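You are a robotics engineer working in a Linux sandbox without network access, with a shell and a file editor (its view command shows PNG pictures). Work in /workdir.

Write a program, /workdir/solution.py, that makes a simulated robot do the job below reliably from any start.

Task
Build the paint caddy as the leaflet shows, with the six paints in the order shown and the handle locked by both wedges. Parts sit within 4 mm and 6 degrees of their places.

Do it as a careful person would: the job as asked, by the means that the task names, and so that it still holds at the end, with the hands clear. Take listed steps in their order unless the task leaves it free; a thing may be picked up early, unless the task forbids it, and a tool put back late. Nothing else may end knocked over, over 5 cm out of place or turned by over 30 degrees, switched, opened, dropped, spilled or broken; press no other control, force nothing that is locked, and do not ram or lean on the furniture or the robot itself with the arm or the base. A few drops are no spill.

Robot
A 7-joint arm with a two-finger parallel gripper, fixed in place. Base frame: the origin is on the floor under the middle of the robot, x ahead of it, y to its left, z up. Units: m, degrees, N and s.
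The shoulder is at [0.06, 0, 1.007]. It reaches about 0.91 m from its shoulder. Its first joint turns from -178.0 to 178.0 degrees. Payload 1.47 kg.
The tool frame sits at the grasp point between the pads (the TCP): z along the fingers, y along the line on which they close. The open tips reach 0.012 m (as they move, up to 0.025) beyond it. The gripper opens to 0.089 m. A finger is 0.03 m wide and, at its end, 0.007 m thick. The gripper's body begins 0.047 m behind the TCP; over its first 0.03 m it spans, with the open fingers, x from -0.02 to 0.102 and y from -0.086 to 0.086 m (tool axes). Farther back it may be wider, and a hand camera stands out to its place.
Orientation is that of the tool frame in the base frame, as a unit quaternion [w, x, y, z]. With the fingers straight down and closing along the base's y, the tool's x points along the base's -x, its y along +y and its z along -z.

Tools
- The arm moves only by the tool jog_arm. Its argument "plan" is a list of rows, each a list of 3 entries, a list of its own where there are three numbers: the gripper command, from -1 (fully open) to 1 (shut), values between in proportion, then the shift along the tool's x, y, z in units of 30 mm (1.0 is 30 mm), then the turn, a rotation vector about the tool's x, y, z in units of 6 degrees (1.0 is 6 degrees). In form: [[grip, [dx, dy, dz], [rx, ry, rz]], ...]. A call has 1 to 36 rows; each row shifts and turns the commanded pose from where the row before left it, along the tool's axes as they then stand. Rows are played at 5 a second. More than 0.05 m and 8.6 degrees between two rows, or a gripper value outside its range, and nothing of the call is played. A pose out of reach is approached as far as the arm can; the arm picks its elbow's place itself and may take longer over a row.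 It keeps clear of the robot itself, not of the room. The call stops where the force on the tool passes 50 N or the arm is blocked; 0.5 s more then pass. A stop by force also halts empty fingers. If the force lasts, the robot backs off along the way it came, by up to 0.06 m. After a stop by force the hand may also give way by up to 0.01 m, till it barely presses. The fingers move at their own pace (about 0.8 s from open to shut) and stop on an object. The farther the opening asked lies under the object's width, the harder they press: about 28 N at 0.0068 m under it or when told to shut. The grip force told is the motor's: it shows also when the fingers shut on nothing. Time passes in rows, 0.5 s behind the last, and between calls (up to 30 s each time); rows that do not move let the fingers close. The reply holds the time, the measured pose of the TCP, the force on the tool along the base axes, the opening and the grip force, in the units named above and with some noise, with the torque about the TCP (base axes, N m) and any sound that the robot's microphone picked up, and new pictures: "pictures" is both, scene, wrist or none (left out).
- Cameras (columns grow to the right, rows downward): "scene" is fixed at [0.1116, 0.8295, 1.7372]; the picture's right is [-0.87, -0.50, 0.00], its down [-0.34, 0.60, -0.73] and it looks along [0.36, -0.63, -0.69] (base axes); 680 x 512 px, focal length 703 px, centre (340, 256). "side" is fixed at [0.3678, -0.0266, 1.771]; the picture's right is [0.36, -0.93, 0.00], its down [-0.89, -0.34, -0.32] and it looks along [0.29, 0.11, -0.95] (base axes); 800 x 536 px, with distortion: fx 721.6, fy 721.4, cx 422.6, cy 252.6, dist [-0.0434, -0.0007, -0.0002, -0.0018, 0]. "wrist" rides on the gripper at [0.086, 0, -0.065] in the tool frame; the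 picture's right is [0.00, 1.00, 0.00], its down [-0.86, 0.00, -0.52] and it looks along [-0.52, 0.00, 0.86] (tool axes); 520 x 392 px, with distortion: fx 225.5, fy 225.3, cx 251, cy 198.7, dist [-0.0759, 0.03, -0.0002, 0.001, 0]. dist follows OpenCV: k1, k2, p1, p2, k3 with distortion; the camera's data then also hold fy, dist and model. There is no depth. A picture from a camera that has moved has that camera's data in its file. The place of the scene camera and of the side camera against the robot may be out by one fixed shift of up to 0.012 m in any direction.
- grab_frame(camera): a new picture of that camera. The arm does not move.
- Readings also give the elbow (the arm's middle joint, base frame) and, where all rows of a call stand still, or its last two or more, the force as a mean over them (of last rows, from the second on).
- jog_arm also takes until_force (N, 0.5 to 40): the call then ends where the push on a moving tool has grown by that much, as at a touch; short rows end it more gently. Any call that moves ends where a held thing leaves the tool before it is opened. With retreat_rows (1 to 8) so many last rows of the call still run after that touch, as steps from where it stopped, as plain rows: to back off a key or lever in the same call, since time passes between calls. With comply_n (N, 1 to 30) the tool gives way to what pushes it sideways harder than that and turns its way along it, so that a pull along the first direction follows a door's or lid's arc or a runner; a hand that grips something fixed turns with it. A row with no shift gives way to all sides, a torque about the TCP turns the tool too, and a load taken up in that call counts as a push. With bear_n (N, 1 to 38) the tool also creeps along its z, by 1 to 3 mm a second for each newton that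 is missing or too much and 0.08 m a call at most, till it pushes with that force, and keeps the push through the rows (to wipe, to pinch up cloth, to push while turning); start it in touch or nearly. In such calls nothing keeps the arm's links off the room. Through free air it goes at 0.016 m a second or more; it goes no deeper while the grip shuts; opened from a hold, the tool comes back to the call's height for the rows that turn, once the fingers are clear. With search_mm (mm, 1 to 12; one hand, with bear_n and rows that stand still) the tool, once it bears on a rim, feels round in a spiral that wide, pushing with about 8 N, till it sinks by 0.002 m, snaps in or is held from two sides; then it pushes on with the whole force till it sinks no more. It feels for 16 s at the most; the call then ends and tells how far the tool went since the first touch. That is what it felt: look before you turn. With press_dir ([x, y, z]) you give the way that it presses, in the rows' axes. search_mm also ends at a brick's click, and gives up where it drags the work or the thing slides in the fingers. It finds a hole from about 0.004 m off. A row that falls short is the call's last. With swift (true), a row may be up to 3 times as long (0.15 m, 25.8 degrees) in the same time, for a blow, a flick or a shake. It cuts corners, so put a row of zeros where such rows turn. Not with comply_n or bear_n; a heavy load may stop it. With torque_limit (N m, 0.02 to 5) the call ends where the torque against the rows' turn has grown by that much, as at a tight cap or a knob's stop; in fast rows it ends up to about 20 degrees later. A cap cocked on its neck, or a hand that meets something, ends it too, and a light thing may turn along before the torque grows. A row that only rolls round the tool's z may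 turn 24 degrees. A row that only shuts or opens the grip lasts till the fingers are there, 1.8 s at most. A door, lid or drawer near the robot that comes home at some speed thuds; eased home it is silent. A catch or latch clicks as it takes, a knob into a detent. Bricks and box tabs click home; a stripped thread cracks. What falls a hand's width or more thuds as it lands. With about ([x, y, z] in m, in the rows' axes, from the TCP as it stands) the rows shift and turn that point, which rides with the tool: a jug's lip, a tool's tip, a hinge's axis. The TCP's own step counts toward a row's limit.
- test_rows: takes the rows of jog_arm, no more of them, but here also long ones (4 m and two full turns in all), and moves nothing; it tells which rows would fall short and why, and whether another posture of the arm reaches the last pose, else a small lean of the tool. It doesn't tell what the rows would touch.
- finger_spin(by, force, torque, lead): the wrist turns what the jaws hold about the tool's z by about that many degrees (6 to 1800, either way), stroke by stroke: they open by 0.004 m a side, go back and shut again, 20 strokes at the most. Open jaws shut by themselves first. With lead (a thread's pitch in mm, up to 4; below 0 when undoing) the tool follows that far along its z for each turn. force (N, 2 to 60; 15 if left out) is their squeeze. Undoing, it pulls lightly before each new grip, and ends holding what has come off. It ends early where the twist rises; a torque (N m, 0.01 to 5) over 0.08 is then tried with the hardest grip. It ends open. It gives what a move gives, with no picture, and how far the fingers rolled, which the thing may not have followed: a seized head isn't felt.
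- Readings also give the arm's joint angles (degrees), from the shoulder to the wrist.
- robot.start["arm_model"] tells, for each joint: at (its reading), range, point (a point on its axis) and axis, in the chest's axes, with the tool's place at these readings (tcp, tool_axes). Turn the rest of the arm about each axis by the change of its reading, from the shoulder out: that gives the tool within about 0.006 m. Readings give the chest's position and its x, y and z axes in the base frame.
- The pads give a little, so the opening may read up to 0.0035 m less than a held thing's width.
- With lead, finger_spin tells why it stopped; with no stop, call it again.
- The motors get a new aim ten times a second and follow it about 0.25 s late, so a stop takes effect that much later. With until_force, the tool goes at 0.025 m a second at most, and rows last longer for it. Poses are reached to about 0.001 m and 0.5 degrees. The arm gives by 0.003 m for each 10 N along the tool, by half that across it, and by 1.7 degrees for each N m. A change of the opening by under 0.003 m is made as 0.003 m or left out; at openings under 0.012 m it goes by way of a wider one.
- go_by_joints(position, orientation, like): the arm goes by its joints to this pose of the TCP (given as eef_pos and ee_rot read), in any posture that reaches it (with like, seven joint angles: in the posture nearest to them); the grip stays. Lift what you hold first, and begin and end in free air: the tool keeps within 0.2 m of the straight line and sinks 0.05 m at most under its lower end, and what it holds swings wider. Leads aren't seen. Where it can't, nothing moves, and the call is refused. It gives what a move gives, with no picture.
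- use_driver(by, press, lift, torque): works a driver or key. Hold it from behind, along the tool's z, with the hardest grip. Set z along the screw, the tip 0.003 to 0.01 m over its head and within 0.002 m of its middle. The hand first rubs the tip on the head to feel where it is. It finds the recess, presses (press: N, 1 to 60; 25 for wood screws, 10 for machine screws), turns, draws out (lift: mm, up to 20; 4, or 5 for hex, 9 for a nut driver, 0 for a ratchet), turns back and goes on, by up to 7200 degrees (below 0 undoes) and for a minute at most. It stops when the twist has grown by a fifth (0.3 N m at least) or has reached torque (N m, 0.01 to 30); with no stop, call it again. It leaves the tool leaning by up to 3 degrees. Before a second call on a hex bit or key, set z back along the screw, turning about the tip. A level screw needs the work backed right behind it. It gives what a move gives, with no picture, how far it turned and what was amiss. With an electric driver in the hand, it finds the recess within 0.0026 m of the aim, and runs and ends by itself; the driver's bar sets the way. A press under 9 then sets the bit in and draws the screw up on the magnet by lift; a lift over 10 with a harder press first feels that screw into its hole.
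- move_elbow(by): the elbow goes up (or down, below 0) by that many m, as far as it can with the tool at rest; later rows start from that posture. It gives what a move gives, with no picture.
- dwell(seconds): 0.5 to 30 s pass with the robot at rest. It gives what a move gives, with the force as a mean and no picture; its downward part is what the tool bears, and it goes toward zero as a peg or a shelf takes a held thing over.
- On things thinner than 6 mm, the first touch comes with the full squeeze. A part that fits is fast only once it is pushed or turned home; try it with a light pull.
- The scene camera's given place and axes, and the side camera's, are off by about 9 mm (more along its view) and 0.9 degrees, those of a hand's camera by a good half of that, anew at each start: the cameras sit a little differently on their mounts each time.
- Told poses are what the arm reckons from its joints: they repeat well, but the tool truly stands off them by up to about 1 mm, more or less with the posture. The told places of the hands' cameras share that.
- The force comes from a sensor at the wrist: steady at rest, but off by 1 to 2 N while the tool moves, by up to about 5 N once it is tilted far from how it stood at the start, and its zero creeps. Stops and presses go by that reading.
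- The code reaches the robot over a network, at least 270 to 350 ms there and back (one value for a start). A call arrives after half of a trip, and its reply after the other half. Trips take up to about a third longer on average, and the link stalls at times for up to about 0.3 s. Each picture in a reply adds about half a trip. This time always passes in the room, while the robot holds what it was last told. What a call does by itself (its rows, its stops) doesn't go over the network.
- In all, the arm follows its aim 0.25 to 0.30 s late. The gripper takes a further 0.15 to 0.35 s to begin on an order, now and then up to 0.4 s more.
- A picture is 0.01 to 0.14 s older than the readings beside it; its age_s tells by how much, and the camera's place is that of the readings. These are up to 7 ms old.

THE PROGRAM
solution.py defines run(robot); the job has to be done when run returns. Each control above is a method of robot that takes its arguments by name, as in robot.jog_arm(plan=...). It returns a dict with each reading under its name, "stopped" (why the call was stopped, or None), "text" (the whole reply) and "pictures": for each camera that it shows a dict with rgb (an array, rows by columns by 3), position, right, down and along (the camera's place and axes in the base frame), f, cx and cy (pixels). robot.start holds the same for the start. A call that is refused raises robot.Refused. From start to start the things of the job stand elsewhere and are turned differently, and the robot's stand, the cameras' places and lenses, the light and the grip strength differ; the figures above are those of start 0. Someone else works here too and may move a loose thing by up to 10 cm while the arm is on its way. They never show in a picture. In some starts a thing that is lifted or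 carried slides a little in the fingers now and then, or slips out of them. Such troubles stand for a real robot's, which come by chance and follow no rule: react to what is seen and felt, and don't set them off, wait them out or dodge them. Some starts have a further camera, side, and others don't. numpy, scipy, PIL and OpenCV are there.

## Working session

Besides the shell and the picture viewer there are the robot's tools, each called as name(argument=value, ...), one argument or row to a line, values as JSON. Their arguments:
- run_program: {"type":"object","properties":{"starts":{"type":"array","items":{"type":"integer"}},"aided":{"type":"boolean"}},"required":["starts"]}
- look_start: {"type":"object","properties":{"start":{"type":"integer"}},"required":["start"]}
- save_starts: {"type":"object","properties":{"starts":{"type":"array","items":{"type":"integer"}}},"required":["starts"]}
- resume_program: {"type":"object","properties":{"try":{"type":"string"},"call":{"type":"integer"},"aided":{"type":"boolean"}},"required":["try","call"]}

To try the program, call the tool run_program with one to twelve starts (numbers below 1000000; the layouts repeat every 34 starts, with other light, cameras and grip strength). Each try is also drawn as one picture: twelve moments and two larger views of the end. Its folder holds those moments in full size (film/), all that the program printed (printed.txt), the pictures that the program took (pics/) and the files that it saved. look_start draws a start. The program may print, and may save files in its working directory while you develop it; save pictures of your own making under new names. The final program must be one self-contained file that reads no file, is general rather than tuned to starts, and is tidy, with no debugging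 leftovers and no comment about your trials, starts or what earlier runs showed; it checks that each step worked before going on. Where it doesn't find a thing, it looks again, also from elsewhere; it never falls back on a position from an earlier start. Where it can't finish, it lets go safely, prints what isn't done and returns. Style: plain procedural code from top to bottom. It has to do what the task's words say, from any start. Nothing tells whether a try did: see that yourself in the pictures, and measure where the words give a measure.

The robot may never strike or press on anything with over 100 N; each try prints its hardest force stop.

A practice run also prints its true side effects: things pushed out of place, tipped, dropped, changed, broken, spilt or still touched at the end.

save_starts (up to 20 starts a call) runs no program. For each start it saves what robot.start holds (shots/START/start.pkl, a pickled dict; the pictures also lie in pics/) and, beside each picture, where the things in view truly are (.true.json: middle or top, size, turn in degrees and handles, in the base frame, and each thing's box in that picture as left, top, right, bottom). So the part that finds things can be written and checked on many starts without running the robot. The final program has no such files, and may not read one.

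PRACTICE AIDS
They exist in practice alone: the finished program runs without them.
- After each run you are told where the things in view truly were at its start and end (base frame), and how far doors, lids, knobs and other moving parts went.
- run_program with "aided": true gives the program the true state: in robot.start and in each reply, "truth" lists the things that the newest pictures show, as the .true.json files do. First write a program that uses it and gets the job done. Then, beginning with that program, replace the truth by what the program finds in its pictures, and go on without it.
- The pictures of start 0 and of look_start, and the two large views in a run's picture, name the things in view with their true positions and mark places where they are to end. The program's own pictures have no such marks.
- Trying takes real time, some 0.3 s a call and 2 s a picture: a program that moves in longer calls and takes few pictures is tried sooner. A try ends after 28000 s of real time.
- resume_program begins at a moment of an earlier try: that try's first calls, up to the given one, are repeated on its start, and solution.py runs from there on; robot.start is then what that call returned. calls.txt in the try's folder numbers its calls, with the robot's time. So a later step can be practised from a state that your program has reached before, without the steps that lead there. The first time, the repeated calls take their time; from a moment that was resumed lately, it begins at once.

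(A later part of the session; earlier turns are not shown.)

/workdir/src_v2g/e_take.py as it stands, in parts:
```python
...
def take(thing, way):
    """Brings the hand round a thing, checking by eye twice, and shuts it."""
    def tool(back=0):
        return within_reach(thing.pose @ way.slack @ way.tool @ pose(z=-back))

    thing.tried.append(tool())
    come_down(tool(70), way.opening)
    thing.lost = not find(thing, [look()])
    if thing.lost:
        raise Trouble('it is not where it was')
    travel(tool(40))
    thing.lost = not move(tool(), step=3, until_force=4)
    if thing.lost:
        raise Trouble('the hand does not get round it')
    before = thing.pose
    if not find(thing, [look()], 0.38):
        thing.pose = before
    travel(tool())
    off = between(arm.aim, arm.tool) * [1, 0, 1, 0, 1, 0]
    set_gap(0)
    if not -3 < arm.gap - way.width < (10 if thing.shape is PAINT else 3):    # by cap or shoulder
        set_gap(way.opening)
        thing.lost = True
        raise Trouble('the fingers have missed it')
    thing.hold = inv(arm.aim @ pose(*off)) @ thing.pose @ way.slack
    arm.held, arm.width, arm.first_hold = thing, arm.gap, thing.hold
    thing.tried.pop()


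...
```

```bash
cd /workdir && sed -i 's/    thing.lost = not find(thing, \[look()\])/    thing.lost = not find(thing, [look()], 0.45)/' src/e_take.py && python mk.py final && awk 'length>100{print FILENAME":"FNR": "$0}' src/*.py; python -m pyflakes solution.py 2>&1 | head; python -m pycodestyle --version 2>&1 | head -1
```

```text
src/a_geom.py:125:               + [(78, y, 42, 4, 10) for y in (-228, -282)] + [(-95, y, 18, 6, 10) for y in (-70, 70)]
src/a_geom.py:129:     boxes = np.array([[(x - dx, y - dy, -4), (x + dx, y + dy, top)] for x, y, dx, dy, top in blocks])
src/a_geom.py:131:         edges=np.vstack([level(top, corners * (dx, dy) + (x, y), 16) for x, y, dx, dy, top in blocks]),
src/b_see.py:92:     """A shape's edges as seen from there. A bottle shows its flanks and the near side of its ends."""
src/b_see.py:224:     return np.array([(shaded(eye, 2 * probes - eye, frame @ pose(y=step), HANDLE.boxes) == dark).sum() / 2
src/b_see.py:300:     """The picture's edges laid on the plane at height z, as twice their angle on the unit circle."""
src/c_move.py:122:     picture = note(arm.robot.jog_arm(plan=[[arm.grip, *STILL]], pictures='wrist'))['pictures']['wrist']
src/c_route.py:15:              if thing is not skip and thing.pose is not None and thing.hold is None and not thing.lost]
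src/c_route.py:45:     """For a body whose origin is over the grid of xs and ys: the least height that clears the map."""
src/c_route.py:64:     links = [((whole, head, whole), (whole, tail, whole), 3), ((whole, whole, head), (whole, whole, tail), 3),
src/c_route.py:65:              ((whole, head, head), (whole, tail, tail), 4.2), ((whole, head, tail), (whole, tail, head), 4.2),
src/c_route.py:67:     costs = [length * (toll[a] + toll[b]) + 4 * abs(flight[a] - flight[b]) for a, b, length in links]
src/c_route.py:78:     """Poses that take the held thing to over the goal by a way that keeps it low and over the board,
src/d_find.py:14:     return np.dstack([edge, tinted(view, view.image, colour, cast), np.ones(u.shape)]).astype(np.float32)
src/d_find.py:36:         total[free[seen]] += clues(view, thing.colour, cast)[v.clip(0, height - 1), u.clip(0, width - 1)]
src/d_find.py:60:         return (agreement.clip(0) ** 2).mean(axis=1) * (tint + (0.5 if thing.colour == 'wood' else 0.1))
src/d_find.py:92:         turns[better], shifts[better], scores[better] = moved[0][better], moved[1][better], new[better]
src/d_find.py:130:     thing.pose = max((thing.pose @ twin for twin in twins), key=lambda place: place[2, 2] + place[2, 0] / 9)
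src/d_find.py:133:     rests = [0, thing.seat[2, 3], ground] if thing.rack is None else [0, thing.rack[2, 3], thing.seat[2, 3], ground]
src/d_find.py:134:     rests = sorted((rest for rest in rests if abs(rest - height) < 2.5), key=lambda rest: abs(rest - height))
src/d_find.py:149:     """Two poses that lead from this one to high over it. A hand that leans far rights itself on the way."""
src/d_find.py:154:         if all(headroom(heights, passed, hand_skin(88)) > 25 for passed in stations(raised, top, 20)):
src/e_take.py:20:     """The base's frame, turned so that the handle comes in along y from the side nearer the robot."""
src/e_take.py:61:         if same[2, 2] > 0 and strikes(thing, same @ way.tool) < 3 and fits(heights, same @ way.tool, way):
src/e_take.py:67:     """Grasps across the frame's y from its z side, with the pads reaching `depth` past its origin."""
src/e_take.py:83:             for way, tip in product(grasps_at(pose(0, y, 50.2, rz=90), 6, (10, 16, 22), range(-45, 46, 15)),
src/e_take.py:106:         ways += grasps_at(pose(0, 3, 42, rx=-90) @ pose(rz=90), 22, (3.5, 4.8, 9), range(-60, 61, 15))
src/e_take.py:214:     only `inside` mm over it. seat gives that pose from a view. Gives the seat and where the rim is."""
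src/e_take.py:215:     for dx, dy in TRIES if thing.shape is PANEL else -TRIES[:, ::-1] * np.sign(thing.seat[1, 3] + 1):
src/e_take.py:246:     """Poses near the thing in which it would rest, turned like this, on a bare part of the board."""
src/e_take.py:270:         yield bare_places(thing, *(pose(ry=angle) for angle in (-50, -35, 35, 50)))[:60:3]    # to fall flat
src/e_take.py:275:         yield [pose(z=-headroom(relief(thing, 0), place, thing.shape.skin)) @ place for place in places]
src/e_take.py:280:             fits(heights, place @ way.tool, way) for way in ways if (place @ way.tool)[2, 2] < -0.7))
src/e_take.py:299:                     turned = slant(start[:3, :3].T @ end[:3, 2]) + slant([0, 0, start[:3, 0] @ end[:3, 0]])
src/e_take.py:301:                     cost += way.cost + 50 * strikes(thing, end) + norm(end[:3, 3] - start[:3, 3]) / 15
src/e_take.py:363:     """The part of a step that a thing makes by rolling; the finger on it has to go that much more."""
src/e_take.py:373:     leans = [(0, 0)] + [(a * x, a * y) for a in (12, 25) for x, y in ((0, -1), (0, 1), (1, 0), (-1, 0))]
src/e_take.py:425:             for way, heights, cost in ((wide, maps[2], 0), (wide, maps[1], 25), (narrow, maps[0], 70)):
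src/f_build.py:89:     """How far the middle of a handle in this pose is past the first window; None if it is not in."""
src/f_build.py:96:     """Measures the held handle and the caddy. Tells whether the handle still sits well in the hand."""
src/f_build.py:259:     arm.shoulder = 1000 * np.add(robot.start['chest position'], robot.start['arm_model']['point'][1])
python3.13: No module named pyflakes
python3.13: No module named pycodestyle
```

```bash
cd /workdir && ls && wc -l src/*.py && cat mk.py && awk 'length>100{print FILENAME":"FNR": "$0}' src/*.py
```

```text
body.py
c1.py
cal1.py
cal2.py
crop.py
dev.py
dev_v1.py
dv.py
dv2.py
e1.py
ed.py
fx.py
handles.pkl
holds.pkl
inj.sh
kin.py
leaf.py
lg.sh
lib0.py
meas.py
mk.py
mont.py
o1.txt
o2.txt
off.py
ortho.py
pics
r1.py
r2.py
r3.py
runs
shots
solution.py
src
src_v1
src_v2a
src_v2b
src_v2c
src_v2d
src_v2e
src_v2f
src_v2g
st.py
start0
t1.py
t10.py
t11.py
t12.py
t13.py
t14.py
t15.py
t16.py
t17.py
t18.py
t2.py
t20.py
t21.py
t22.py
t23.py
t24.py
t25.py
t26.py
t27.pkl
t27.py
t28.pkl
t28.py
t29.py
t3.py
t30.py
t31.py
t32.py
t33.py
t34.py
t35.py
t36.py
t37.py
t4.py
t5.py
t6.py
t7.py
t8.py
t9.py
t9f.py
t_hold.py
tr.py
  223 src/a_geom.py
  339 src/b_see.py
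  140 src/c_move.py
  112 src/c_route.py
  323 src/d_find.py
  445 src/e_take.py
  276 src/f_build.py
 1858 total
import sys,glob,os
src=''.join(open(f).read() for f in sorted(glob.glob('src/*.py')))
if len(sys.argv)>1 and sys.argv[1]=='final': open('solution.py','w').write(src); sys.exit()
res='None'
if len(sys.argv)>2: res=repr((int(sys.argv[2]),open(f'runs/{sys.argv[1]}/state_{sys.argv[2]}.pkl','rb').read(),int(sys.argv[3]) if len(sys.argv)>3 else 99))
open('solution.py','w').write(src+open('dev.py').read()+'RESUME='+res+'\nINJECT='+os.environ.get('INJ','{}')+'\nMAXN='+os.environ.get('MAXN','6')+'\nROUTES='+os.environ.get('ROUTES','0')+'\n')
src/a_geom.py:125:               + [(78, y, 42, 4, 10) for y in (-228, -282)] + [(-95, y, 18, 6, 10) for y in (-70, 70)]
src/a_geom.py:129:     boxes = np.array([[(x - dx, y - dy, -4), (x + dx, y + dy, top)] for x, y, dx, dy, top in blocks])
src/a_geom.py:131:         edges=np.vstack([level(top, corners * (dx, dy) + (x, y), 16) for x, y, dx, dy, top in blocks]),
src/b_see.py:92:     """A shape's edges as seen from there. A bottle shows its flanks and the near side of its ends."""
src/b_see.py:224:     return np.array([(shaded(eye, 2 * probes - eye, frame @ pose(y=step), HANDLE.boxes) == dark).sum() / 2
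src/b_see.py:300:     """The picture's edges laid on the plane at height z, as twice their angle on the unit circle."""
src/c_move.py:122:     picture = note(arm.robot.jog_arm(plan=[[arm.grip, *STILL]], pictures='wrist'))['pictures']['wrist']
src/c_route.py:15:              if thing is not skip and thing.pose is not None and thing.hold is None and not thing.lost]
src/c_route.py:45:     """For a body whose origin is over the grid of xs and ys: the least height that clears the map."""
src/c_route.py:64:     links = [((whole, head, whole), (whole, tail, whole), 3), ((whole, whole, head), (whole, whole, tail), 3),
src/c_route.py:65:              ((whole, head, head), (whole, tail, tail), 4.2), ((whole, head, tail), (whole, tail, head), 4.2),
src/c_route.py:67:     costs = [length * (toll[a] + toll[b]) + 4 * abs(flight[a] - flight[b]) for a, b, length in links]
src/c_route.py:78:     """Poses that take the held thing to over the goal by a way that keeps it low and over the board,
src/d_find.py:14:     return np.dstack([edge, tinted(view, view.image, colour, cast), np.ones(u.shape)]).astype(np.float32)
src/d_find.py:36:         total[free[seen]] += clues(view, thing.colour, cast)[v.clip(0, height - 1), u.clip(0, width - 1)]
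src/d_find.py:60:         return (agreement.clip(0) ** 2).mean(axis=1) * (tint + (0.5 if thing.colour == 'wood' else 0.1))
src/d_find.py:92:         turns[better], shifts[better], scores[better] = moved[0][better], moved[1][better], new[better]
src/d_find.py:130:     thing.pose = max((thing.pose @ twin for twin in twins), key=lambda place: place[2, 2] + place[2, 0] / 9)
src/d_find.py:133:     rests = [0, thing.seat[2, 3], ground] if thing.rack is None else [0, thing.rack[2, 3], thing.seat[2, 3], ground]
src/d_find.py:134:     rests = sorted((rest for rest in rests if abs(rest - height) < 2.5), key=lambda rest: abs(rest - height))
src/d_find.py:149:     """Two poses that lead from this one to high over it. A hand that leans far rights itself on the way."""
src/d_find.py:154:         if all(headroom(heights, passed, hand_skin(88)) > 25 for passed in stations(raised, top, 20)):
src/e_take.py:20:     """The base's frame, turned so that the handle comes in along y from the side nearer the robot."""
src/e_take.py:61:         if same[2, 2] > 0 and strikes(thing, same @ way.tool) < 3 and fits(heights, same @ way.tool, way):
src/e_take.py:67:     """Grasps across the frame's y from its z side, with the pads reaching `depth` past its origin."""
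src/e_take.py:83:             for way, tip in product(grasps_at(pose(0, y, 50.2, rz=90), 6, (10, 16, 22), range(-45, 46, 15)),
src/e_take.py:106:         ways += grasps_at(pose(0, 3, 42, rx=-90) @ pose(rz=90), 22, (3.5, 4.8, 9), range(-60, 61, 15))
src/e_take.py:214:     only `inside` mm over it. seat gives that pose from a view. Gives the seat and where the rim is."""
src/e_take.py:215:     for dx, dy in TRIES if thing.shape is PANEL else -TRIES[:, ::-1] * np.sign(thing.seat[1, 3] + 1):
src/e_take.py:246:     """Poses near the thing in which it would rest, turned like this, on a bare part of the board."""
src/e_take.py:270:         yield bare_places(thing, *(pose(ry=angle) for angle in (-50, -35, 35, 50)))[:60:3]    # to fall flat
src/e_take.py:275:         yield [pose(z=-headroom(relief(thing, 0), place, thing.shape.skin)) @ place for place in places]
src/e_take.py:280:             fits(heights, place @ way.tool, way) for way in ways if (place @ way.tool)[2, 2] < -0.7))
src/e_take.py:299:                     turned = slant(start[:3, :3].T @ end[:3, 2]) + slant([0, 0, start[:3, 0] @ end[:3, 0]])
src/e_take.py:301:                     cost += way.cost + 50 * strikes(thing, end) + norm(end[:3, 3] - start[:3, 3]) / 15
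src/e_take.py:363:     """The part of a step that a thing makes by rolling; the finger on it has to go that much more."""
src/e_take.py:373:     leans = [(0, 0)] + [(a * x, a * y) for a in (12, 25) for x, y in ((0, -1), (0, 1), (1, 0), (-1, 0))]
src/e_take.py:425:             for way, heights, cost in ((wide, maps[2], 0), (wide, maps[1], 25), (narrow, maps[0], 70)):
src/f_build.py:89:     """How far the middle of a handle in this pose is past the first window; None if it is not in."""
src/f_build.py:96:     """Measures the held handle and the caddy. Tells whether the handle still sits well in the hand."""
src/f_build.py:259:     arm.shoulder = 1000 * np.add(robot.start['chest position'], robot.start['arm_model']['point'][1])
```

```bash
cd /workdir && cat src/a_geom.py src/b_see.py
```

```text
"""Builds the paint caddy: sides and divider, deck, six paints, handle, two wedges.

Lengths are in mm and angles in degrees; a pose is a 4 x 4 matrix in the robot's base frame.
A part's own frame lies under its middle, with y along its length and z up.
Parts are found by fitting their edges to pictures of the wrist camera, carried low, and put in
by feel. A part that has moved or fallen is looked for, stood up again and taken afresh.
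"""
from functools import cache
from itertools import islice, product
from types import SimpleNamespace

import cv2
import numpy as np
from scipy.ndimage import maximum_filter1d
from scipy.optimize import linear_sum_assignment
from scipy.sparse import coo_matrix
from scipy.sparse.csgraph import dijkstra
from scipy.spatial.transform import Rotation


class Trouble(Exception):
    """A step did not work."""


# ---------------------------------------------------------------- poses

inv = np.linalg.inv
norm = np.linalg.norm


def pose(x=0.0, y=0.0, z=0.0, rx=0.0, ry=0.0, rz=0.0):
    """A shift, with a turn given as a rotation vector."""
    matrix = np.eye(4)
    matrix[:3, :3] = Rotation.from_rotvec([rx, ry, rz], degrees=True).as_matrix()
    matrix[:3, 3] = x, y, z
    return matrix


def between(a, b):
    """The six numbers of the pose that leads from a to b, in a's axes."""
    step = inv(a) @ b
    return np.r_[step[:3, 3], Rotation.from_matrix(step[:3, :3]).as_rotvec(degrees=True)]


def apart(a, b):
    """How far two poses differ, counting a degree as 2 mm."""
    step = between(a, b)
    return np.hypot(norm(step[:3]), 2 * norm(step[3:]))


def apply(matrix, points):
    return np.asarray(points) @ matrix[:3, :3].T + matrix[:3, 3]


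def about(point, rx=0.0, ry=0.0, rz=0.0):
    """A turn about a point."""
    return pose(*point, rx, ry, rz) @ pose(*np.negative(point))


def hand(x=0.0, y=0.0, z=0.0, side=0.0):
    """The tool pointing down, with its camera standing out toward the azimuth `side`."""
    return pose(x, y, z, rz=side) @ pose(rx=180)


def slant(direction):
    """The angle between a unit vector and the upright."""
    return np.degrees(np.arccos(np.clip(direction[2], -1, 1)))


# ---------------------------------------------------------------- the kit

def polyline(corners, spacing=4.0):
    """Points along a line through the corners, each with its direction: rows of six numbers."""
    rows = []
    for a, b in zip(np.array(corners[:-1], float), np.array(corners[1:], float)):
        count = max(2, round(norm(b - a) / spacing))
        margin = min(1.5 / norm(b - a), 0.25)
        for t in np.linspace(margin, 1 - margin, count):
            rows.append(np.r_[a + t * (b - a), (b - a) / norm(b - a)])
    return np.array(rows)


def level(z, corners, spacing=4.0):
    return polyline([(x, y, z) for x, y in corners], spacing)


def upright(x, y, low, high):
    return polyline([(x, y, low), (x, y, high)], 7.0)


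def ring(x, y, z, radius, count=20):
    angle = (np.arange(count) + 0.5) * 2 * np.pi / count
    cos, sin = np.cos(angle), np.sin(angle)
    return np.c_[x + radius * cos, y + radius * sin, z + 0 * cos, -sin, cos, 0 * cos]


def skin_of(boxes, spacing=2.5):
    """Points all over the faces of boxes, each of which is given by two corners."""
    faces = []
    for low, high in boxes:
        ticks = [np.linspace(a, b, int((b - a) / spacing) + 2) for a, b in zip(low, high)]
        for axis in range(3):
            face = [line[[0, -1]] if k == axis else line for k, line in enumerate(ticks)]
            faces.append(np.stack(np.meshgrid(*face), axis=-1).reshape(-1, 3))
    return np.vstack(faces)


def shape(edges, boxes, face, whole=(), turns=(0, 180), flips=(0,)):
    """A shape from the edges, solid boxes and face points of its quarter at x, y >= 0.

    turns and flips: the angles about z and y by which it comes to look the same."""
    signs = [np.array([sx, sy, 1.0]) for sx in (-1, 1) for sy in (-1, 1)]
    boxes = np.unique([np.sort(np.array(box) * s, axis=0) for s in signs for box in boxes], axis=0)
    middle = np.array([0, 0, boxes[:, 1, 2].max() / 2])
    return SimpleNamespace(
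        edges=np.vstack([line * np.r_[s, s] for s in signs for line in edges] + list(whole)),
        face=np.vstack([np.array(face) * s for s in signs]), boxes=boxes, skin=skin_of(boxes),
        middle=middle, twins=[about(middle, ry=flip) @ pose(rz=turn)
                              for flip in flips for turn in turns])


def board_shape():
    """The work board with its rails, pegs, stands and the jig."""
    blocks = ([(x + side, 255, 3.5, 65, 12) for x in (0, 55, 110) for side in (-7, 7)]
              + [(78, y, 42, 4, 10) for y in (-228, -282)] + [(-95, y, 18, 6, 10) for y in (-70, 70)]
              + [(-90, y, 15, 12, 26) for y in (215, 290)] + [(x, 0, 6, 57, 8) for x in (-17, 107)]
              + [(45, y, 33, 6, 8) for y in (-102, 102)] + [(0, 0, 150, 380, 0)])
    corners = np.array([(1, 1), (1, -1), (-1, -1), (-1, 1), (1, 1)])
    boxes = np.array([[(x - dx, y - dy, -4), (x + dx, y + dy, top)] for x, y, dx, dy, top in blocks])
    return SimpleNamespace(
        edges=np.vstack([level(top, corners * (dx, dy) + (x, y), 16) for x, y, dx, dy, top in blocks]),
        boxes=boxes[:-1], skin=skin_of(boxes),
        face=np.array([(x, y, 0) for x in range(-130, 131, 20) for y in range(-360, 361, 20)]))


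BOARD = board_shape()
BASE = shape(
    [level(60, [(24, 95), (55, 95), (55, 80), (50.2, 80), (50.2, 85.8), (43.8, 85.8), (43.8, 80),
                (3.2, 80)]),
     level(9, [(55, 0), (55, 78)], 7), level(9, [(6, 80), (42, 80)], 7)]
    + [upright(x, 80, 12, 58) for x in (3.2, 43.8, 50.2, 55)] + [upright(55, 95, 12, 58)]
    + [upright(21.8, y, 66, 162) for y in (86, 95)]
    + [level(174, [(0, y), (10, y)]) for y in (86, 95)]
    + [polyline([(0, y, 150), (9.3, y, 150), (9.3, y, 164), (0, y, 164)]) for y in (86, 95)],
    [[(-55, -95, 0), (55, 95, 9)], [(3.2, 80, 0), (43.8, 95, 60)], [(50.2, 80, 0), (55, 95, 60)],
     [(-55, 85.8, 0), (55, 95, 60)], [(-21.8, 86, 0), (21.8, 95, 150)],
     [(9.3, 86, 0), (21.8, 95, 168)], [(-16, 86, 164), (16, 95, 174)]],
    [(x, 90, 60) for x in (30, 38, 46)] + [(5, 90, 174)])
PANEL = shape(
    [level(z, [(3, 0), (3, 84)], 6) for z in (0, 50.2)]
    + [level(z, [(0, 85), (2.5, 85)]) for z in (0, 50.2)] + [upright(3, 85, 4, 48)],
    [[(-3, -85, 0), (3, 85, 50.2)]], [(0, y, z) for y in range(20, 80, 15) for z in (10, 25, 40)],
    flips=(0, 180))
HEART = shape([polyline([(3, 0, 12), (3, 14.3, 27.5)], 2), polyline([(3, 5, 38), (3, 0, 33.5)], 2)],
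              PANEL.boxes, PANEL.face)
DECK = shape(
    [level(z, [(55, 0), (55, 95), (22.5, 95), (22.5, 85.5), (0, 85.5)], 5) for z in (0, 6)],
    [[(-55, -85.5, 0), (55, 85.5, 6)], [(22.5, -95, 0), (55, 95, 6)]],
    [(x, y, 6) for x in (0, 48) for y in (27, 78)],
    [ring(x, y, z, 18) for x in (-23.5, 23.5) for y in (-54, 0, 54) for z in (0, 6)],
    flips=(0, 180))
PAINT = shape(
    [], [[(-x, -y, 0), (x, y, 72)] for x, y in ((16.5, 7), (13, 13), (7, 16.5))]
    + [[(-x, -y, 70), (x, y, 100)] for x, y in ((12.5, 7), (7, 12.5))],
    [(3, 3, 100), (14, 5, 70), (5, 14, 70), (11, 11, 55)],
    [ring(0, 0, 100, 12.75), ring(0, 0, 100, 8.7, 16)], turns=range(0, 360, 15))
HANDLE = shape(
    [line for z in (0, 12) for line in (
        level(z, [(8.9, 0), (8.9, 108)], 6), level(z, [(0, 113.9), (5.5, 113.9)], 2),
        level(z, [(4.85, 95.6), (4.85, 103.1), (0, 103.1)]))],
    [[(-8.9, -113.9, 0), (8.9, 113.9, 12)]], [(3, y, 6) for y in range(20, 90, 15)], flips=(0, 180))
WEDGE = shape(
    [level(54, [(0, 3), (9, 3)], 2), level(54, [(10.8, 0), (10.8, 2.5)]),
     polyline([(10.8, 3, 26), (10.8, 3, 52)]), level(24, [(4.5, 3), (9.5, 3)], 2),
     polyline([(0, 3, 0), (2.7, 3, 0), (4.1, 3, 12), (4.1, 3, 24)])],
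    [[(-10.8, -3, 24), (10.8, 3, 54)], [(-3.5, -3, 0), (3.5, 3, 25)]],
    [(x, 0, z) for x in (2, 6) for z in (30, 39, 48)] + [(1, 0, 14)])
LEAFLET = skin_of([[(x, -300, z - 5), (x + 40, 300, z)]
                   for x, z in ((175, 60), (205, 120), (235, 180), (265, 240))], 4)

# For each colour: its hue, how far the light may shift that, and its least saturation.
COLOURS = {'red': (357, 18, 0.45), 'orange': (28, 18, 0.68), 'yellow': (52, 18, 0.45),
           'green': (144, 32, 0.38), 'blue': (220, 24, 0.42), 'purple': (286, 30, 0.38),
           'pink': (327, 38, 0.08), 'wood': (53, 13.5, 0.15)}


def part(name, form, colour, rack=None, seat=None):
    """A thing, with its place on the board at the start (rack) and its place in the base (seat).

    height: over the board while it stands level, else None. hold: its pose on the tool while it
    is held. lost: its pose is no more than a guess. views: those in which it was last spotted.
    tried: the poses at which the hand has tried to take it or to put it down."""
    return SimpleNamespace(name=name, shape=form, colour=colour, rack=rack, seat=seat, pose=None,
                           height=0.0 if rack is None else rack[2, 3], hold=None, views=[],
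                           tried=[], lost=False, done=False)


board = part('work board', BOARD, 'wood')
base = part('base', BASE, 'white', pose(45, 0, 0))
panels = [part('front side', PANEL, 'pink', pose(0, 255, 0), pose(-47, 0, 9)),
          part('back side', PANEL, 'pink', pose(55, 255, 0), pose(47, 0, 9)),
          part('divider', PANEL, 'wood', pose(110, 255, 0), pose(0, 0, 9))]
deck = part('deck', DECK, 'wood', pose(78, -255, 10), pose(0, 0, 60))
paints = [part(colour + ' paint', PAINT, colour, seat=pose(x, y, 9))
          for x, row in ((23.5, ('green', 'blue', 'purple')), (-23.5, ('red', 'orange', 'yellow')))
          for y, colour in zip((54, 0, -54), row)]
handle = part('handle', HANDLE, 'black', pose(-95, 0, 10), pose(0, 0, 150))
wedges = [part('left wedge', WEDGE, 'pink', pose(-90, 290, 2), pose(0, 99.3, 138)),
          part('right wedge', WEDGE, 'pink', pose(-90, 215, 2), pose(0, -99.3, 138))]
STEPS = panels + [deck] + paints + [handle] + wedges
THINGS = [board, base] + STEPS
RACKED = [thing for thing in THINGS if thing.rack is not None]
KIT = SimpleNamespace(
    edges=np.vstack([BOARD.edges[BOARD.edges[:, 2] == 0]] + [
        thing.shape.edges[thing.shape.edges[:, 2] > 2][::3] + np.r_[thing.rack[:3, 3], 0, 0, 0]
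        for thing in RACKED]),
    boxes=np.vstack([BOARD.boxes] + [thing.shape.boxes + thing.rack[:3, 3] for thing in RACKED]))

# tool: the measured pose of the TCP. aim: its commanded pose. lens: the camera's pose on the tool.
arm = SimpleNamespace(robot=None, shoulder=None, tool=None, aim=None, grip=-1.0, gap=0.0, twist=0.0,
                      lens=None, mounts=[], held=None, width=0.0, first_hold=None)


# ---------------------------------------------------------------- seeing

PADS = pose(z=15)    # where the pads bear on a part, in the tool frame

# How far off the six numbers of a part's pose may be. For a held part they are in the tool's axes.
STANDING = (5, 5, 0.4, 1e-3, 1e-3, 3)
FALLEN = (5, 5, 5, 5, 5, 5)
HELD = (0.5, 0.5, 0.02, 0.2, 0.02, 0.3)
SLID = (0.3, 0.5, 2, 0.2, 0.02, 0.3)
TURNED = (0.3, 0.5, 2, 0.2, 2, 0.3)


def camera(view):
    return view.tool @ arm.lens


def pose_in(view, thing):
    """Where the thing is in this view; a held thing rides with the tool."""
    return thing.pose if thing.hold is None else view.tool @ thing.hold


def pivot_of(thing):
    """The frame, within the thing, in which the steps of a fit are taken."""
    return np.eye(4) if thing.hold is None else inv(thing.hold) @ PADS


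def pixels(view, local):
    """Projects points that are given in the camera's frame."""
    depth = np.maximum(local[..., 2], 1.0)
    x, y = local[..., 0] / depth, local[..., 1] / depth
    r = np.minimum(x * x + y * y, 4.0)
    k1, k2, p1, p2, k3 = view.dist
    gain = 1 + r * (k1 + r * (k2 + r * k3))
    bent = np.stack([x * gain + 2 * p1 * x * y + p2 * (r + 2 * x * x),
                     y * gain + 2 * p2 * x * y + p1 * (r + 2 * y * y)], axis=-1)
    return bent * view.focal + view.centre


def sample(view, places):
    """The colours at a two-dimensional array of pixel places."""
    return cv2.remap(view.image, places.astype(np.float32), None, cv2.INTER_LINEAR,
                     borderMode=cv2.BORDER_REPLICATE)


def colours_at(view, points):
    """The colours of points in space, as a picture of one row."""
    return sample(view, pixels(view, apply(inv(camera(view)), points))[None])


def fingertip(gap):
    """How far the finger tips reach beyond the TCP."""
    return np.interp(gap, [0, 30, 52, 66, 89], [25, 24.2, 22.2, 19.3, 12])


def hand_boxes(gap, rim=0.0):
    """Finger tips, pads, links and knuckles, then palm, wrist, side box, camera and its stalk."""
    tip, half = fingertip(gap), gap / 2
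    steps = ((8, tip - 14, tip), (14, tip - 45, tip - 9), (18, -40, tip - 39), (27, -45, tip - 47),
             (39, -70, -30), (np.interp(gap, [25, 89], [53, 44]), -85, -35))
    boxes = [[(-15.5, half, back), (15.5, half + out, front)] for out, back, front in steps]
    boxes += [[(-30, 0, -150), (30, 50, -47)], [(-42, 0, -280), (42, 42, -150)],
              [(-58, 0, -116), (-30, 20, -79)], [(70, 0, -92), (103, 20, -61)],
              [(30, 0, -135), (90, 8, -85)]]
    boxes = np.array(boxes) + [[-rim], [rim]]
    return np.array([np.sort(box * [1, s, 1], axis=0) for box in boxes for s in (-1, 1)])


def shaded(eye, points, frame, boxes):
    """Which points the boxes, given in that frame, hide from the eye."""
    points = apply(inv(frame), points)[:, None]
    rays = apply(inv(frame), eye) - points + 1e-9
    a, b = (boxes[:, 0] + 0.1 - points) / rays, (boxes[:, 1] - 0.1 - points) / rays
    enter, leave = np.minimum(a, b).max(axis=2), np.maximum(a, b).min(axis=2)
    return ((leave > np.maximum(enter, 0)) & (enter < 1)).any(axis=1)


def in_sight(view, points, skip=None, things=THINGS):
    """Which points lie in the picture, hidden neither by the hand nor by a known thing."""
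    local = apply(inv(camera(view)), points)
    places = pixels(view, local)
    size = np.array(view.image.shape[1::-1])
    seen = (local[:, 2] > 20) & (places > 5).all(axis=1) & (places < size - 6).all(axis=1)
    eye = camera(view)[:3, 3]
    seen[seen] = ~shaded(eye, points[seen], view.tool, hand_boxes(view.gap, 1.2)[:14])
    for thing in things:
        if thing.pose is not None and not thing.lost and thing is not skip:
            seen[seen] = ~shaded(eye, points[seen], pose_in(view, thing), thing.shape.boxes)
    return seen


def edges_from(form, eye):
    """A shape's edges as seen from there. A bottle shows its flanks and the near side of its ends."""
    if form is not PAINT:
        return form.edges
    azimuth, distance = np.arctan2(eye[1], eye[0]), np.hypot(eye[0], eye[1])
    lines = [form.edges] if eye[2] > 115 else []
    if distance < 45:
        return np.vstack(lines + [np.zeros((0, 6))])
    for end in [ring(0, 0, 1, 16.5, 32)] + ([] if lines else [ring(0, 0, 100, 12.75)]):
        lines.append(end[end[:, :2] @ eye[:2] > 6 * distance])
    for radius, low, high in ((17, 5, 64), (12.75, 82, 97)):
        for sign in (-1, 1):
            angle = azimuth + sign * np.arccos(radius / distance)
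            lines.append(upright(radius * np.cos(angle), radius * np.sin(angle), low, high))
    return np.vstack(lines)


def is_long(thing):
    return thing.shape is PANEL or thing.shape is HANDLE


def visible_edges(view, thing):
    """The thing's edge points that this view should show, in the thing's frame."""
    frame = pose_in(view, thing)
    eye = apply(inv(frame), camera(view)[:3, 3])
    edges = edges_from(thing.shape, eye)
    if is_long(thing):    # an end that is seen from along the part misleads
        rays = edges[:, :3] - eye
        edges = edges[(np.abs(edges[:, 4]) > 0.5) | (np.abs(rays[:, 1]) < 0.8 * norm(rays, axis=1))]
    skip = thing if thing.shape is PAINT else None
    return edges[in_sight(view, apply(frame, edges[:, :3]), skip)]


def hue_gap(hue, colour):
    return abs((hue - COLOURS[colour][0] + 180) % 360 - 180)


def tinted(view, samples, colour, cast=0.0):
    """Which samples of the view have that colour, in a light that shifts its hue by `cast`."""
    hue, saturation, brightness = cv2.split(cv2.cvtColor(samples / 255, cv2.COLOR_RGB2HSV))
    if colour == 'black':
        return brightness < 0.53 * view.light
    _, spread, palest = COLOURS[colour]
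    return (hue_gap(hue - cast, colour) < spread) & (saturation > palest) & (brightness > 0.12)


def match_edges(view, thing, radius):
    """Looks across each edge of the thing for the picture's edge, within so many pixels.

    Gives the misses in pixels, their slopes against a step of the thing and against a step of
    the camera, and the number of points that were tried."""
    edges = visible_edges(view, thing)
    frame = inv(camera(view)) @ pose_in(view, thing)
    local = apply(frame, edges[:, :3])
    place = pixels(view, local)
    along = pixels(view, local + edges[:, 3:] @ frame[:3, :3].T) - place
    keep = norm(along, axis=1) > 0.15
    if not keep.any():
        return np.zeros(0), np.zeros((0, 6)), np.zeros((0, 6)), 0
    edges, local, place, along = edges[keep], local[keep], place[keep], along[keep]
    along /= norm(along, axis=1)[:, None]
    across = along[:, ::-1] * [-1, 1]
    steps = np.arange(-radius - 4, radius + 4.01, 0.5)
    line = place[:, None] + steps[:, None] * across[:, None]
    profile = sum(sample(view, line + shift * along[:, None]) for shift in (-1, 0, 1)) / 3
    rise = norm(profile[:, 2:] - profile[:, :-2], axis=2)
    left, middle, right = rise[:, :-2], rise[:, 1:-1], rise[:, 2:]
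    peaks = ((middle >= left) & (middle > right) & (middle > 7)) * np.sqrt(middle)
    peaks *= np.exp(-(steps[2:-2] / radius) ** 2) * (np.abs(steps[2:-2]) <= radius)
    if thing.colour == 'black':    # the sheen just inside its outline is no edge
        peaks *= middle > 0.25 * maximum_filter1d(middle, 15)
    if thing.colour in ('pink', 'black'):
        peaks *= maximum_filter1d(tinted(view, profile, thing.colour), 9)[:, 2:-2]
    best = np.arange(len(edges)), peaks.argmax(axis=1)
    bend = np.minimum(left[best] - 2 * middle[best] + right[best], -1e-6)
    miss = steps[2:-2][best[1]] + 0.25 * (left[best] - right[best]) / bend
    slope = np.stack([((pixels(view, local + 0.01 * axis) - place) * across).sum(axis=1) / 0.01
                      for axis in np.eye(3)], axis=1)
    pivot = frame @ pivot_of(thing)
    own = slope @ pivot[:3, :3]
    by_thing = np.c_[own, np.radians(np.cross(apply(inv(pivot), local), own))]
    by_camera = -np.c_[slope, np.radians(np.cross(local, slope))]
    found = peaks[best] > 0
    return miss[found], by_thing[found], by_camera[found], len(edges)


def fit(things, views, spread=STANDING, radii=(3, 2, 1.5, 1.5), lens_spread=(1e-6,) * 6):
    """Moves the things, and the camera if asked, until their edges lie on those in the views.

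    spread: how far each of the six numbers of a pose is expected to be off."""
    stiffness = np.r_[np.tile(spread, len(things)), lens_spread] ** -2.0
    drift = np.zeros(len(stiffness))
    for radius in radii:
        misses, slopes = [], []
        for index, thing in enumerate(things):
            for view in views:
                miss, by_thing, by_camera, _ = match_edges(view, thing, radius)
                slope = np.zeros((len(miss), len(stiffness)))
                slope[:, 6 * index:6 * index + 6], slope[:, -6:] = by_thing, by_camera
                misses.append(miss)
                slopes.append(slope)
        miss, slope = np.concatenate(misses), np.vstack(slopes)
        step = np.zeros(len(stiffness))
        for _ in range(6):
            weight = 1.5 / (1 + ((miss - slope @ step) / (radius / 4)) ** 2)
            step = np.linalg.solve(slope.T @ (weight[:, None] * slope) + np.diag(stiffness),
                                   slope.T @ (weight * miss) - stiffness * drift)
        drift += step
        for thing, change in zip(things, step.reshape(-1, 6)):
            if thing.hold is None:
                thing.pose = thing.pose @ pose(*change)
            else:
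                thing.hold = PADS @ pose(*change) @ inv(PADS) @ thing.hold
        arm.lens = arm.lens @ pose(*step[-6:])


def shift(thing, step):
    """Moves the thing's pose, or its hold, by a step in its own frame."""
    if thing.hold is None:
        thing.pose = thing.pose @ step
    else:
        thing.hold = thing.hold @ step


def dark_outline(view, steps):
    """For each step of the handle along itself: over how many mm the picture is dark where the
    handle would be, and bright where it would not."""
    frame, eye = pose_in(view, handle), camera(view)[:3, 3]
    probes = apply(frame, [(x, y, 6) for x in (-6.5, 6.5) for y in np.r_[-140:-86, 87:141]])
    probes = probes[in_sight(view, probes, handle)]
    if not len(probes):
        return 0
    dark = tinted(view, colours_at(view, probes), 'black')[0]
    return np.array([(shaded(eye, 2 * probes - eye, frame @ pose(y=step), HANDLE.boxes) == dark).sum() / 2
                     for step in steps])


def find_ends(thing, views):
    """Shifts a long part along itself if its ends show clearly better there."""
    along = inv(pivot_of(thing))[:3, 1]
    steps = np.arange(-50, 51) / 2 if thing is handle else np.arange(-24, 25) / 2
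    scores = -0.1 * np.abs(steps) - 7 * (steps != 0)
    if thing is handle:
        scores += sum(dark_outline(view, steps) for view in views)
    for index, step in enumerate(steps):
        shift(thing, pose(y=step))
        for view in views:
            miss, by_thing, _, tried = match_edges(view, thing, 2)
            worth = 0.5 + np.abs(by_thing[:, :3] @ along).clip(0, 1.6)
            scores[index] += np.exp(-miss ** 2) @ worth - tried / 2
        shift(thing, pose(y=-step))
    shift(thing, pose(y=steps[scores.argmax()]))


def measure(thing, views, spread=STANDING):
    """Fits a thing that stands level at its known height over the board."""
    thing.pose = standing(thing.pose, thing.height)
    if is_long(thing):
        fit([thing], views, (spread[0], 1e-3, *spread[2:]))
        find_ends(thing, views)
        spread = (spread[0], 0.5, *spread[2:])
    fit([thing], views, spread)


def standing(place, height):
    """The pose, set level at a height over the board."""
    x, y, _, _, _, turn = between(board.pose, place)
    return board.pose @ pose(x, y, height, rz=turn)


def support(thing, views):
    """The share of the thing's visible edge points that the views show."""
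    matches = [match_edges(view, thing, 1.5) for view in views]
    hits = sum((np.abs(match[0]) < 0.9).sum() for match in matches)
    return hits / max(sum(match[3] for match in matches), 12)


def colour_of(thing, views):
    """Hue, saturation and brightness of the thing's faces, or None if none is in sight."""
    colours = []
    for view in views:
        points = apply(pose_in(view, thing), thing.shape.face)
        points = points[in_sight(view, points, thing)]
        if len(points):
            colours.extend(colours_at(view, points)[0])
    if not colours:
        return None
    hsv = cv2.cvtColor(np.array([colours], np.float32) / 255, cv2.COLOR_RGB2HSV)[0]
    weight = hsv[:, 1] ** 3 * np.where(hsv[:, 2] > 0.97, 0.2, 1.0)
    hue = np.degrees(np.angle(weight @ np.exp(1j * np.radians(hsv[:, 0]))))
    return hue % 360, np.percentile(hsv[:, 1], 70), np.median(hsv[:, 2])


def has_its_colour(thing, views):
    colour = colour_of(thing, views)
    if colour is None:
        return False
    hue, saturation, brightness = colour
    if thing.colour == 'black':
        return brightness < 0.45
    if thing.colour == 'white':
        return saturation < 0.3 and brightness > 0.5
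    if thing.shape is PAINT:
        nearest = min(paints, key=lambda paint: hue_gap(hue, paint.colour))
        return saturation > 0.3 and nearest is thing
    return brightness > 0.3 and hue_gap(hue, thing.colour) < 38


def edge_field(view, xs, ys, z):
    """The picture's edges laid on the plane at height z, as twice their angle on the unit circle."""
    grid = np.stack(np.broadcast_arrays(xs[None, :], ys[:, None], z), axis=-1)
    flat = sample(view, pixels(view, apply(inv(camera(view)), grid)))
    seen = in_sight(view, grid[::3, ::3].reshape(-1, 3), things=())
    seen = seen.reshape(grid[::3, ::3].shape[:2]).repeat(3, 0).repeat(3, 1)[:len(ys), :len(xs)]
    rise = (cv2.Sobel(flat, -1, 1, 0) + 1j * cv2.Sobel(flat, -1, 0, 1)) / 8
    return seen * (rise ** 2).sum(axis=2) / ((np.abs(rise) ** 2).sum(axis=2) + 60)


def candidates(form, views, guess, reach, turns=(0,), cell=1.0, count=1, lowest=0):
    """The poses, shifted from the guess by up to `reach` and turned about the upright, at which
    the shape's level edges fit the views best. Gives pairs of score and pose."""
    edges = np.c_[form.edges[:, :3] @ guess[:3, :3].T, form.edges[:, 3:] @ guess[:3, :3].T]
    edges = edges[(np.abs(edges[:, 5]) < 0.3) & (edges[:, 2] >= lowest)]
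    heights = np.round(edges[:, 2])
    margin = int(norm(edges[:, :2], axis=1).max() / cell) + 2
    nx, ny = (np.broadcast_to(reach, 2) / cell).astype(int)
    xs = guess[0, 3] + cell * np.arange(-nx - margin, nx + margin + 1)
    ys = guess[1, 3] + cell * np.arange(-ny - margin, ny + margin + 1)
    fields = {z: sum(edge_field(view, xs, ys, guess[2, 3] + z) for view in views)
              for z in set(heights)}
    scores = np.zeros((len(turns), 2 * ny + 1, 2 * nx + 1))
    for score, turn in zip(scores, turns):
        spin = np.exp(1j * np.radians(turn))
        for (x, y, _, dx, dy, _), z in zip(edges, heights):
            place = (x + 1j * y) * spin / cell
            i, j = margin + round(place.imag), margin + round(place.real)
            facing = -np.conj((dx + 1j * dy) * spin) ** 2
            score += (fields[z][i:i + 2 * ny + 1, j:j + 2 * nx + 1] * facing).real
    found = []
    for _ in range(count):
        k, i, j = np.unravel_index(scores.argmax(), scores.shape)
        new = pose(rz=turns[k]) @ guess
        new[:3, 3] = guess[:3, 3] + [(j - nx) * cell, (i - ny) * cell, 0]
        found.append((scores[k, i, j] / len(edges) / len(views), new))
        near = int(12 / cell)
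        scores[:, max(i - near, 0):i + near + 1, max(j - near, 0):j + near + 1] = -np.inf
    return found
```

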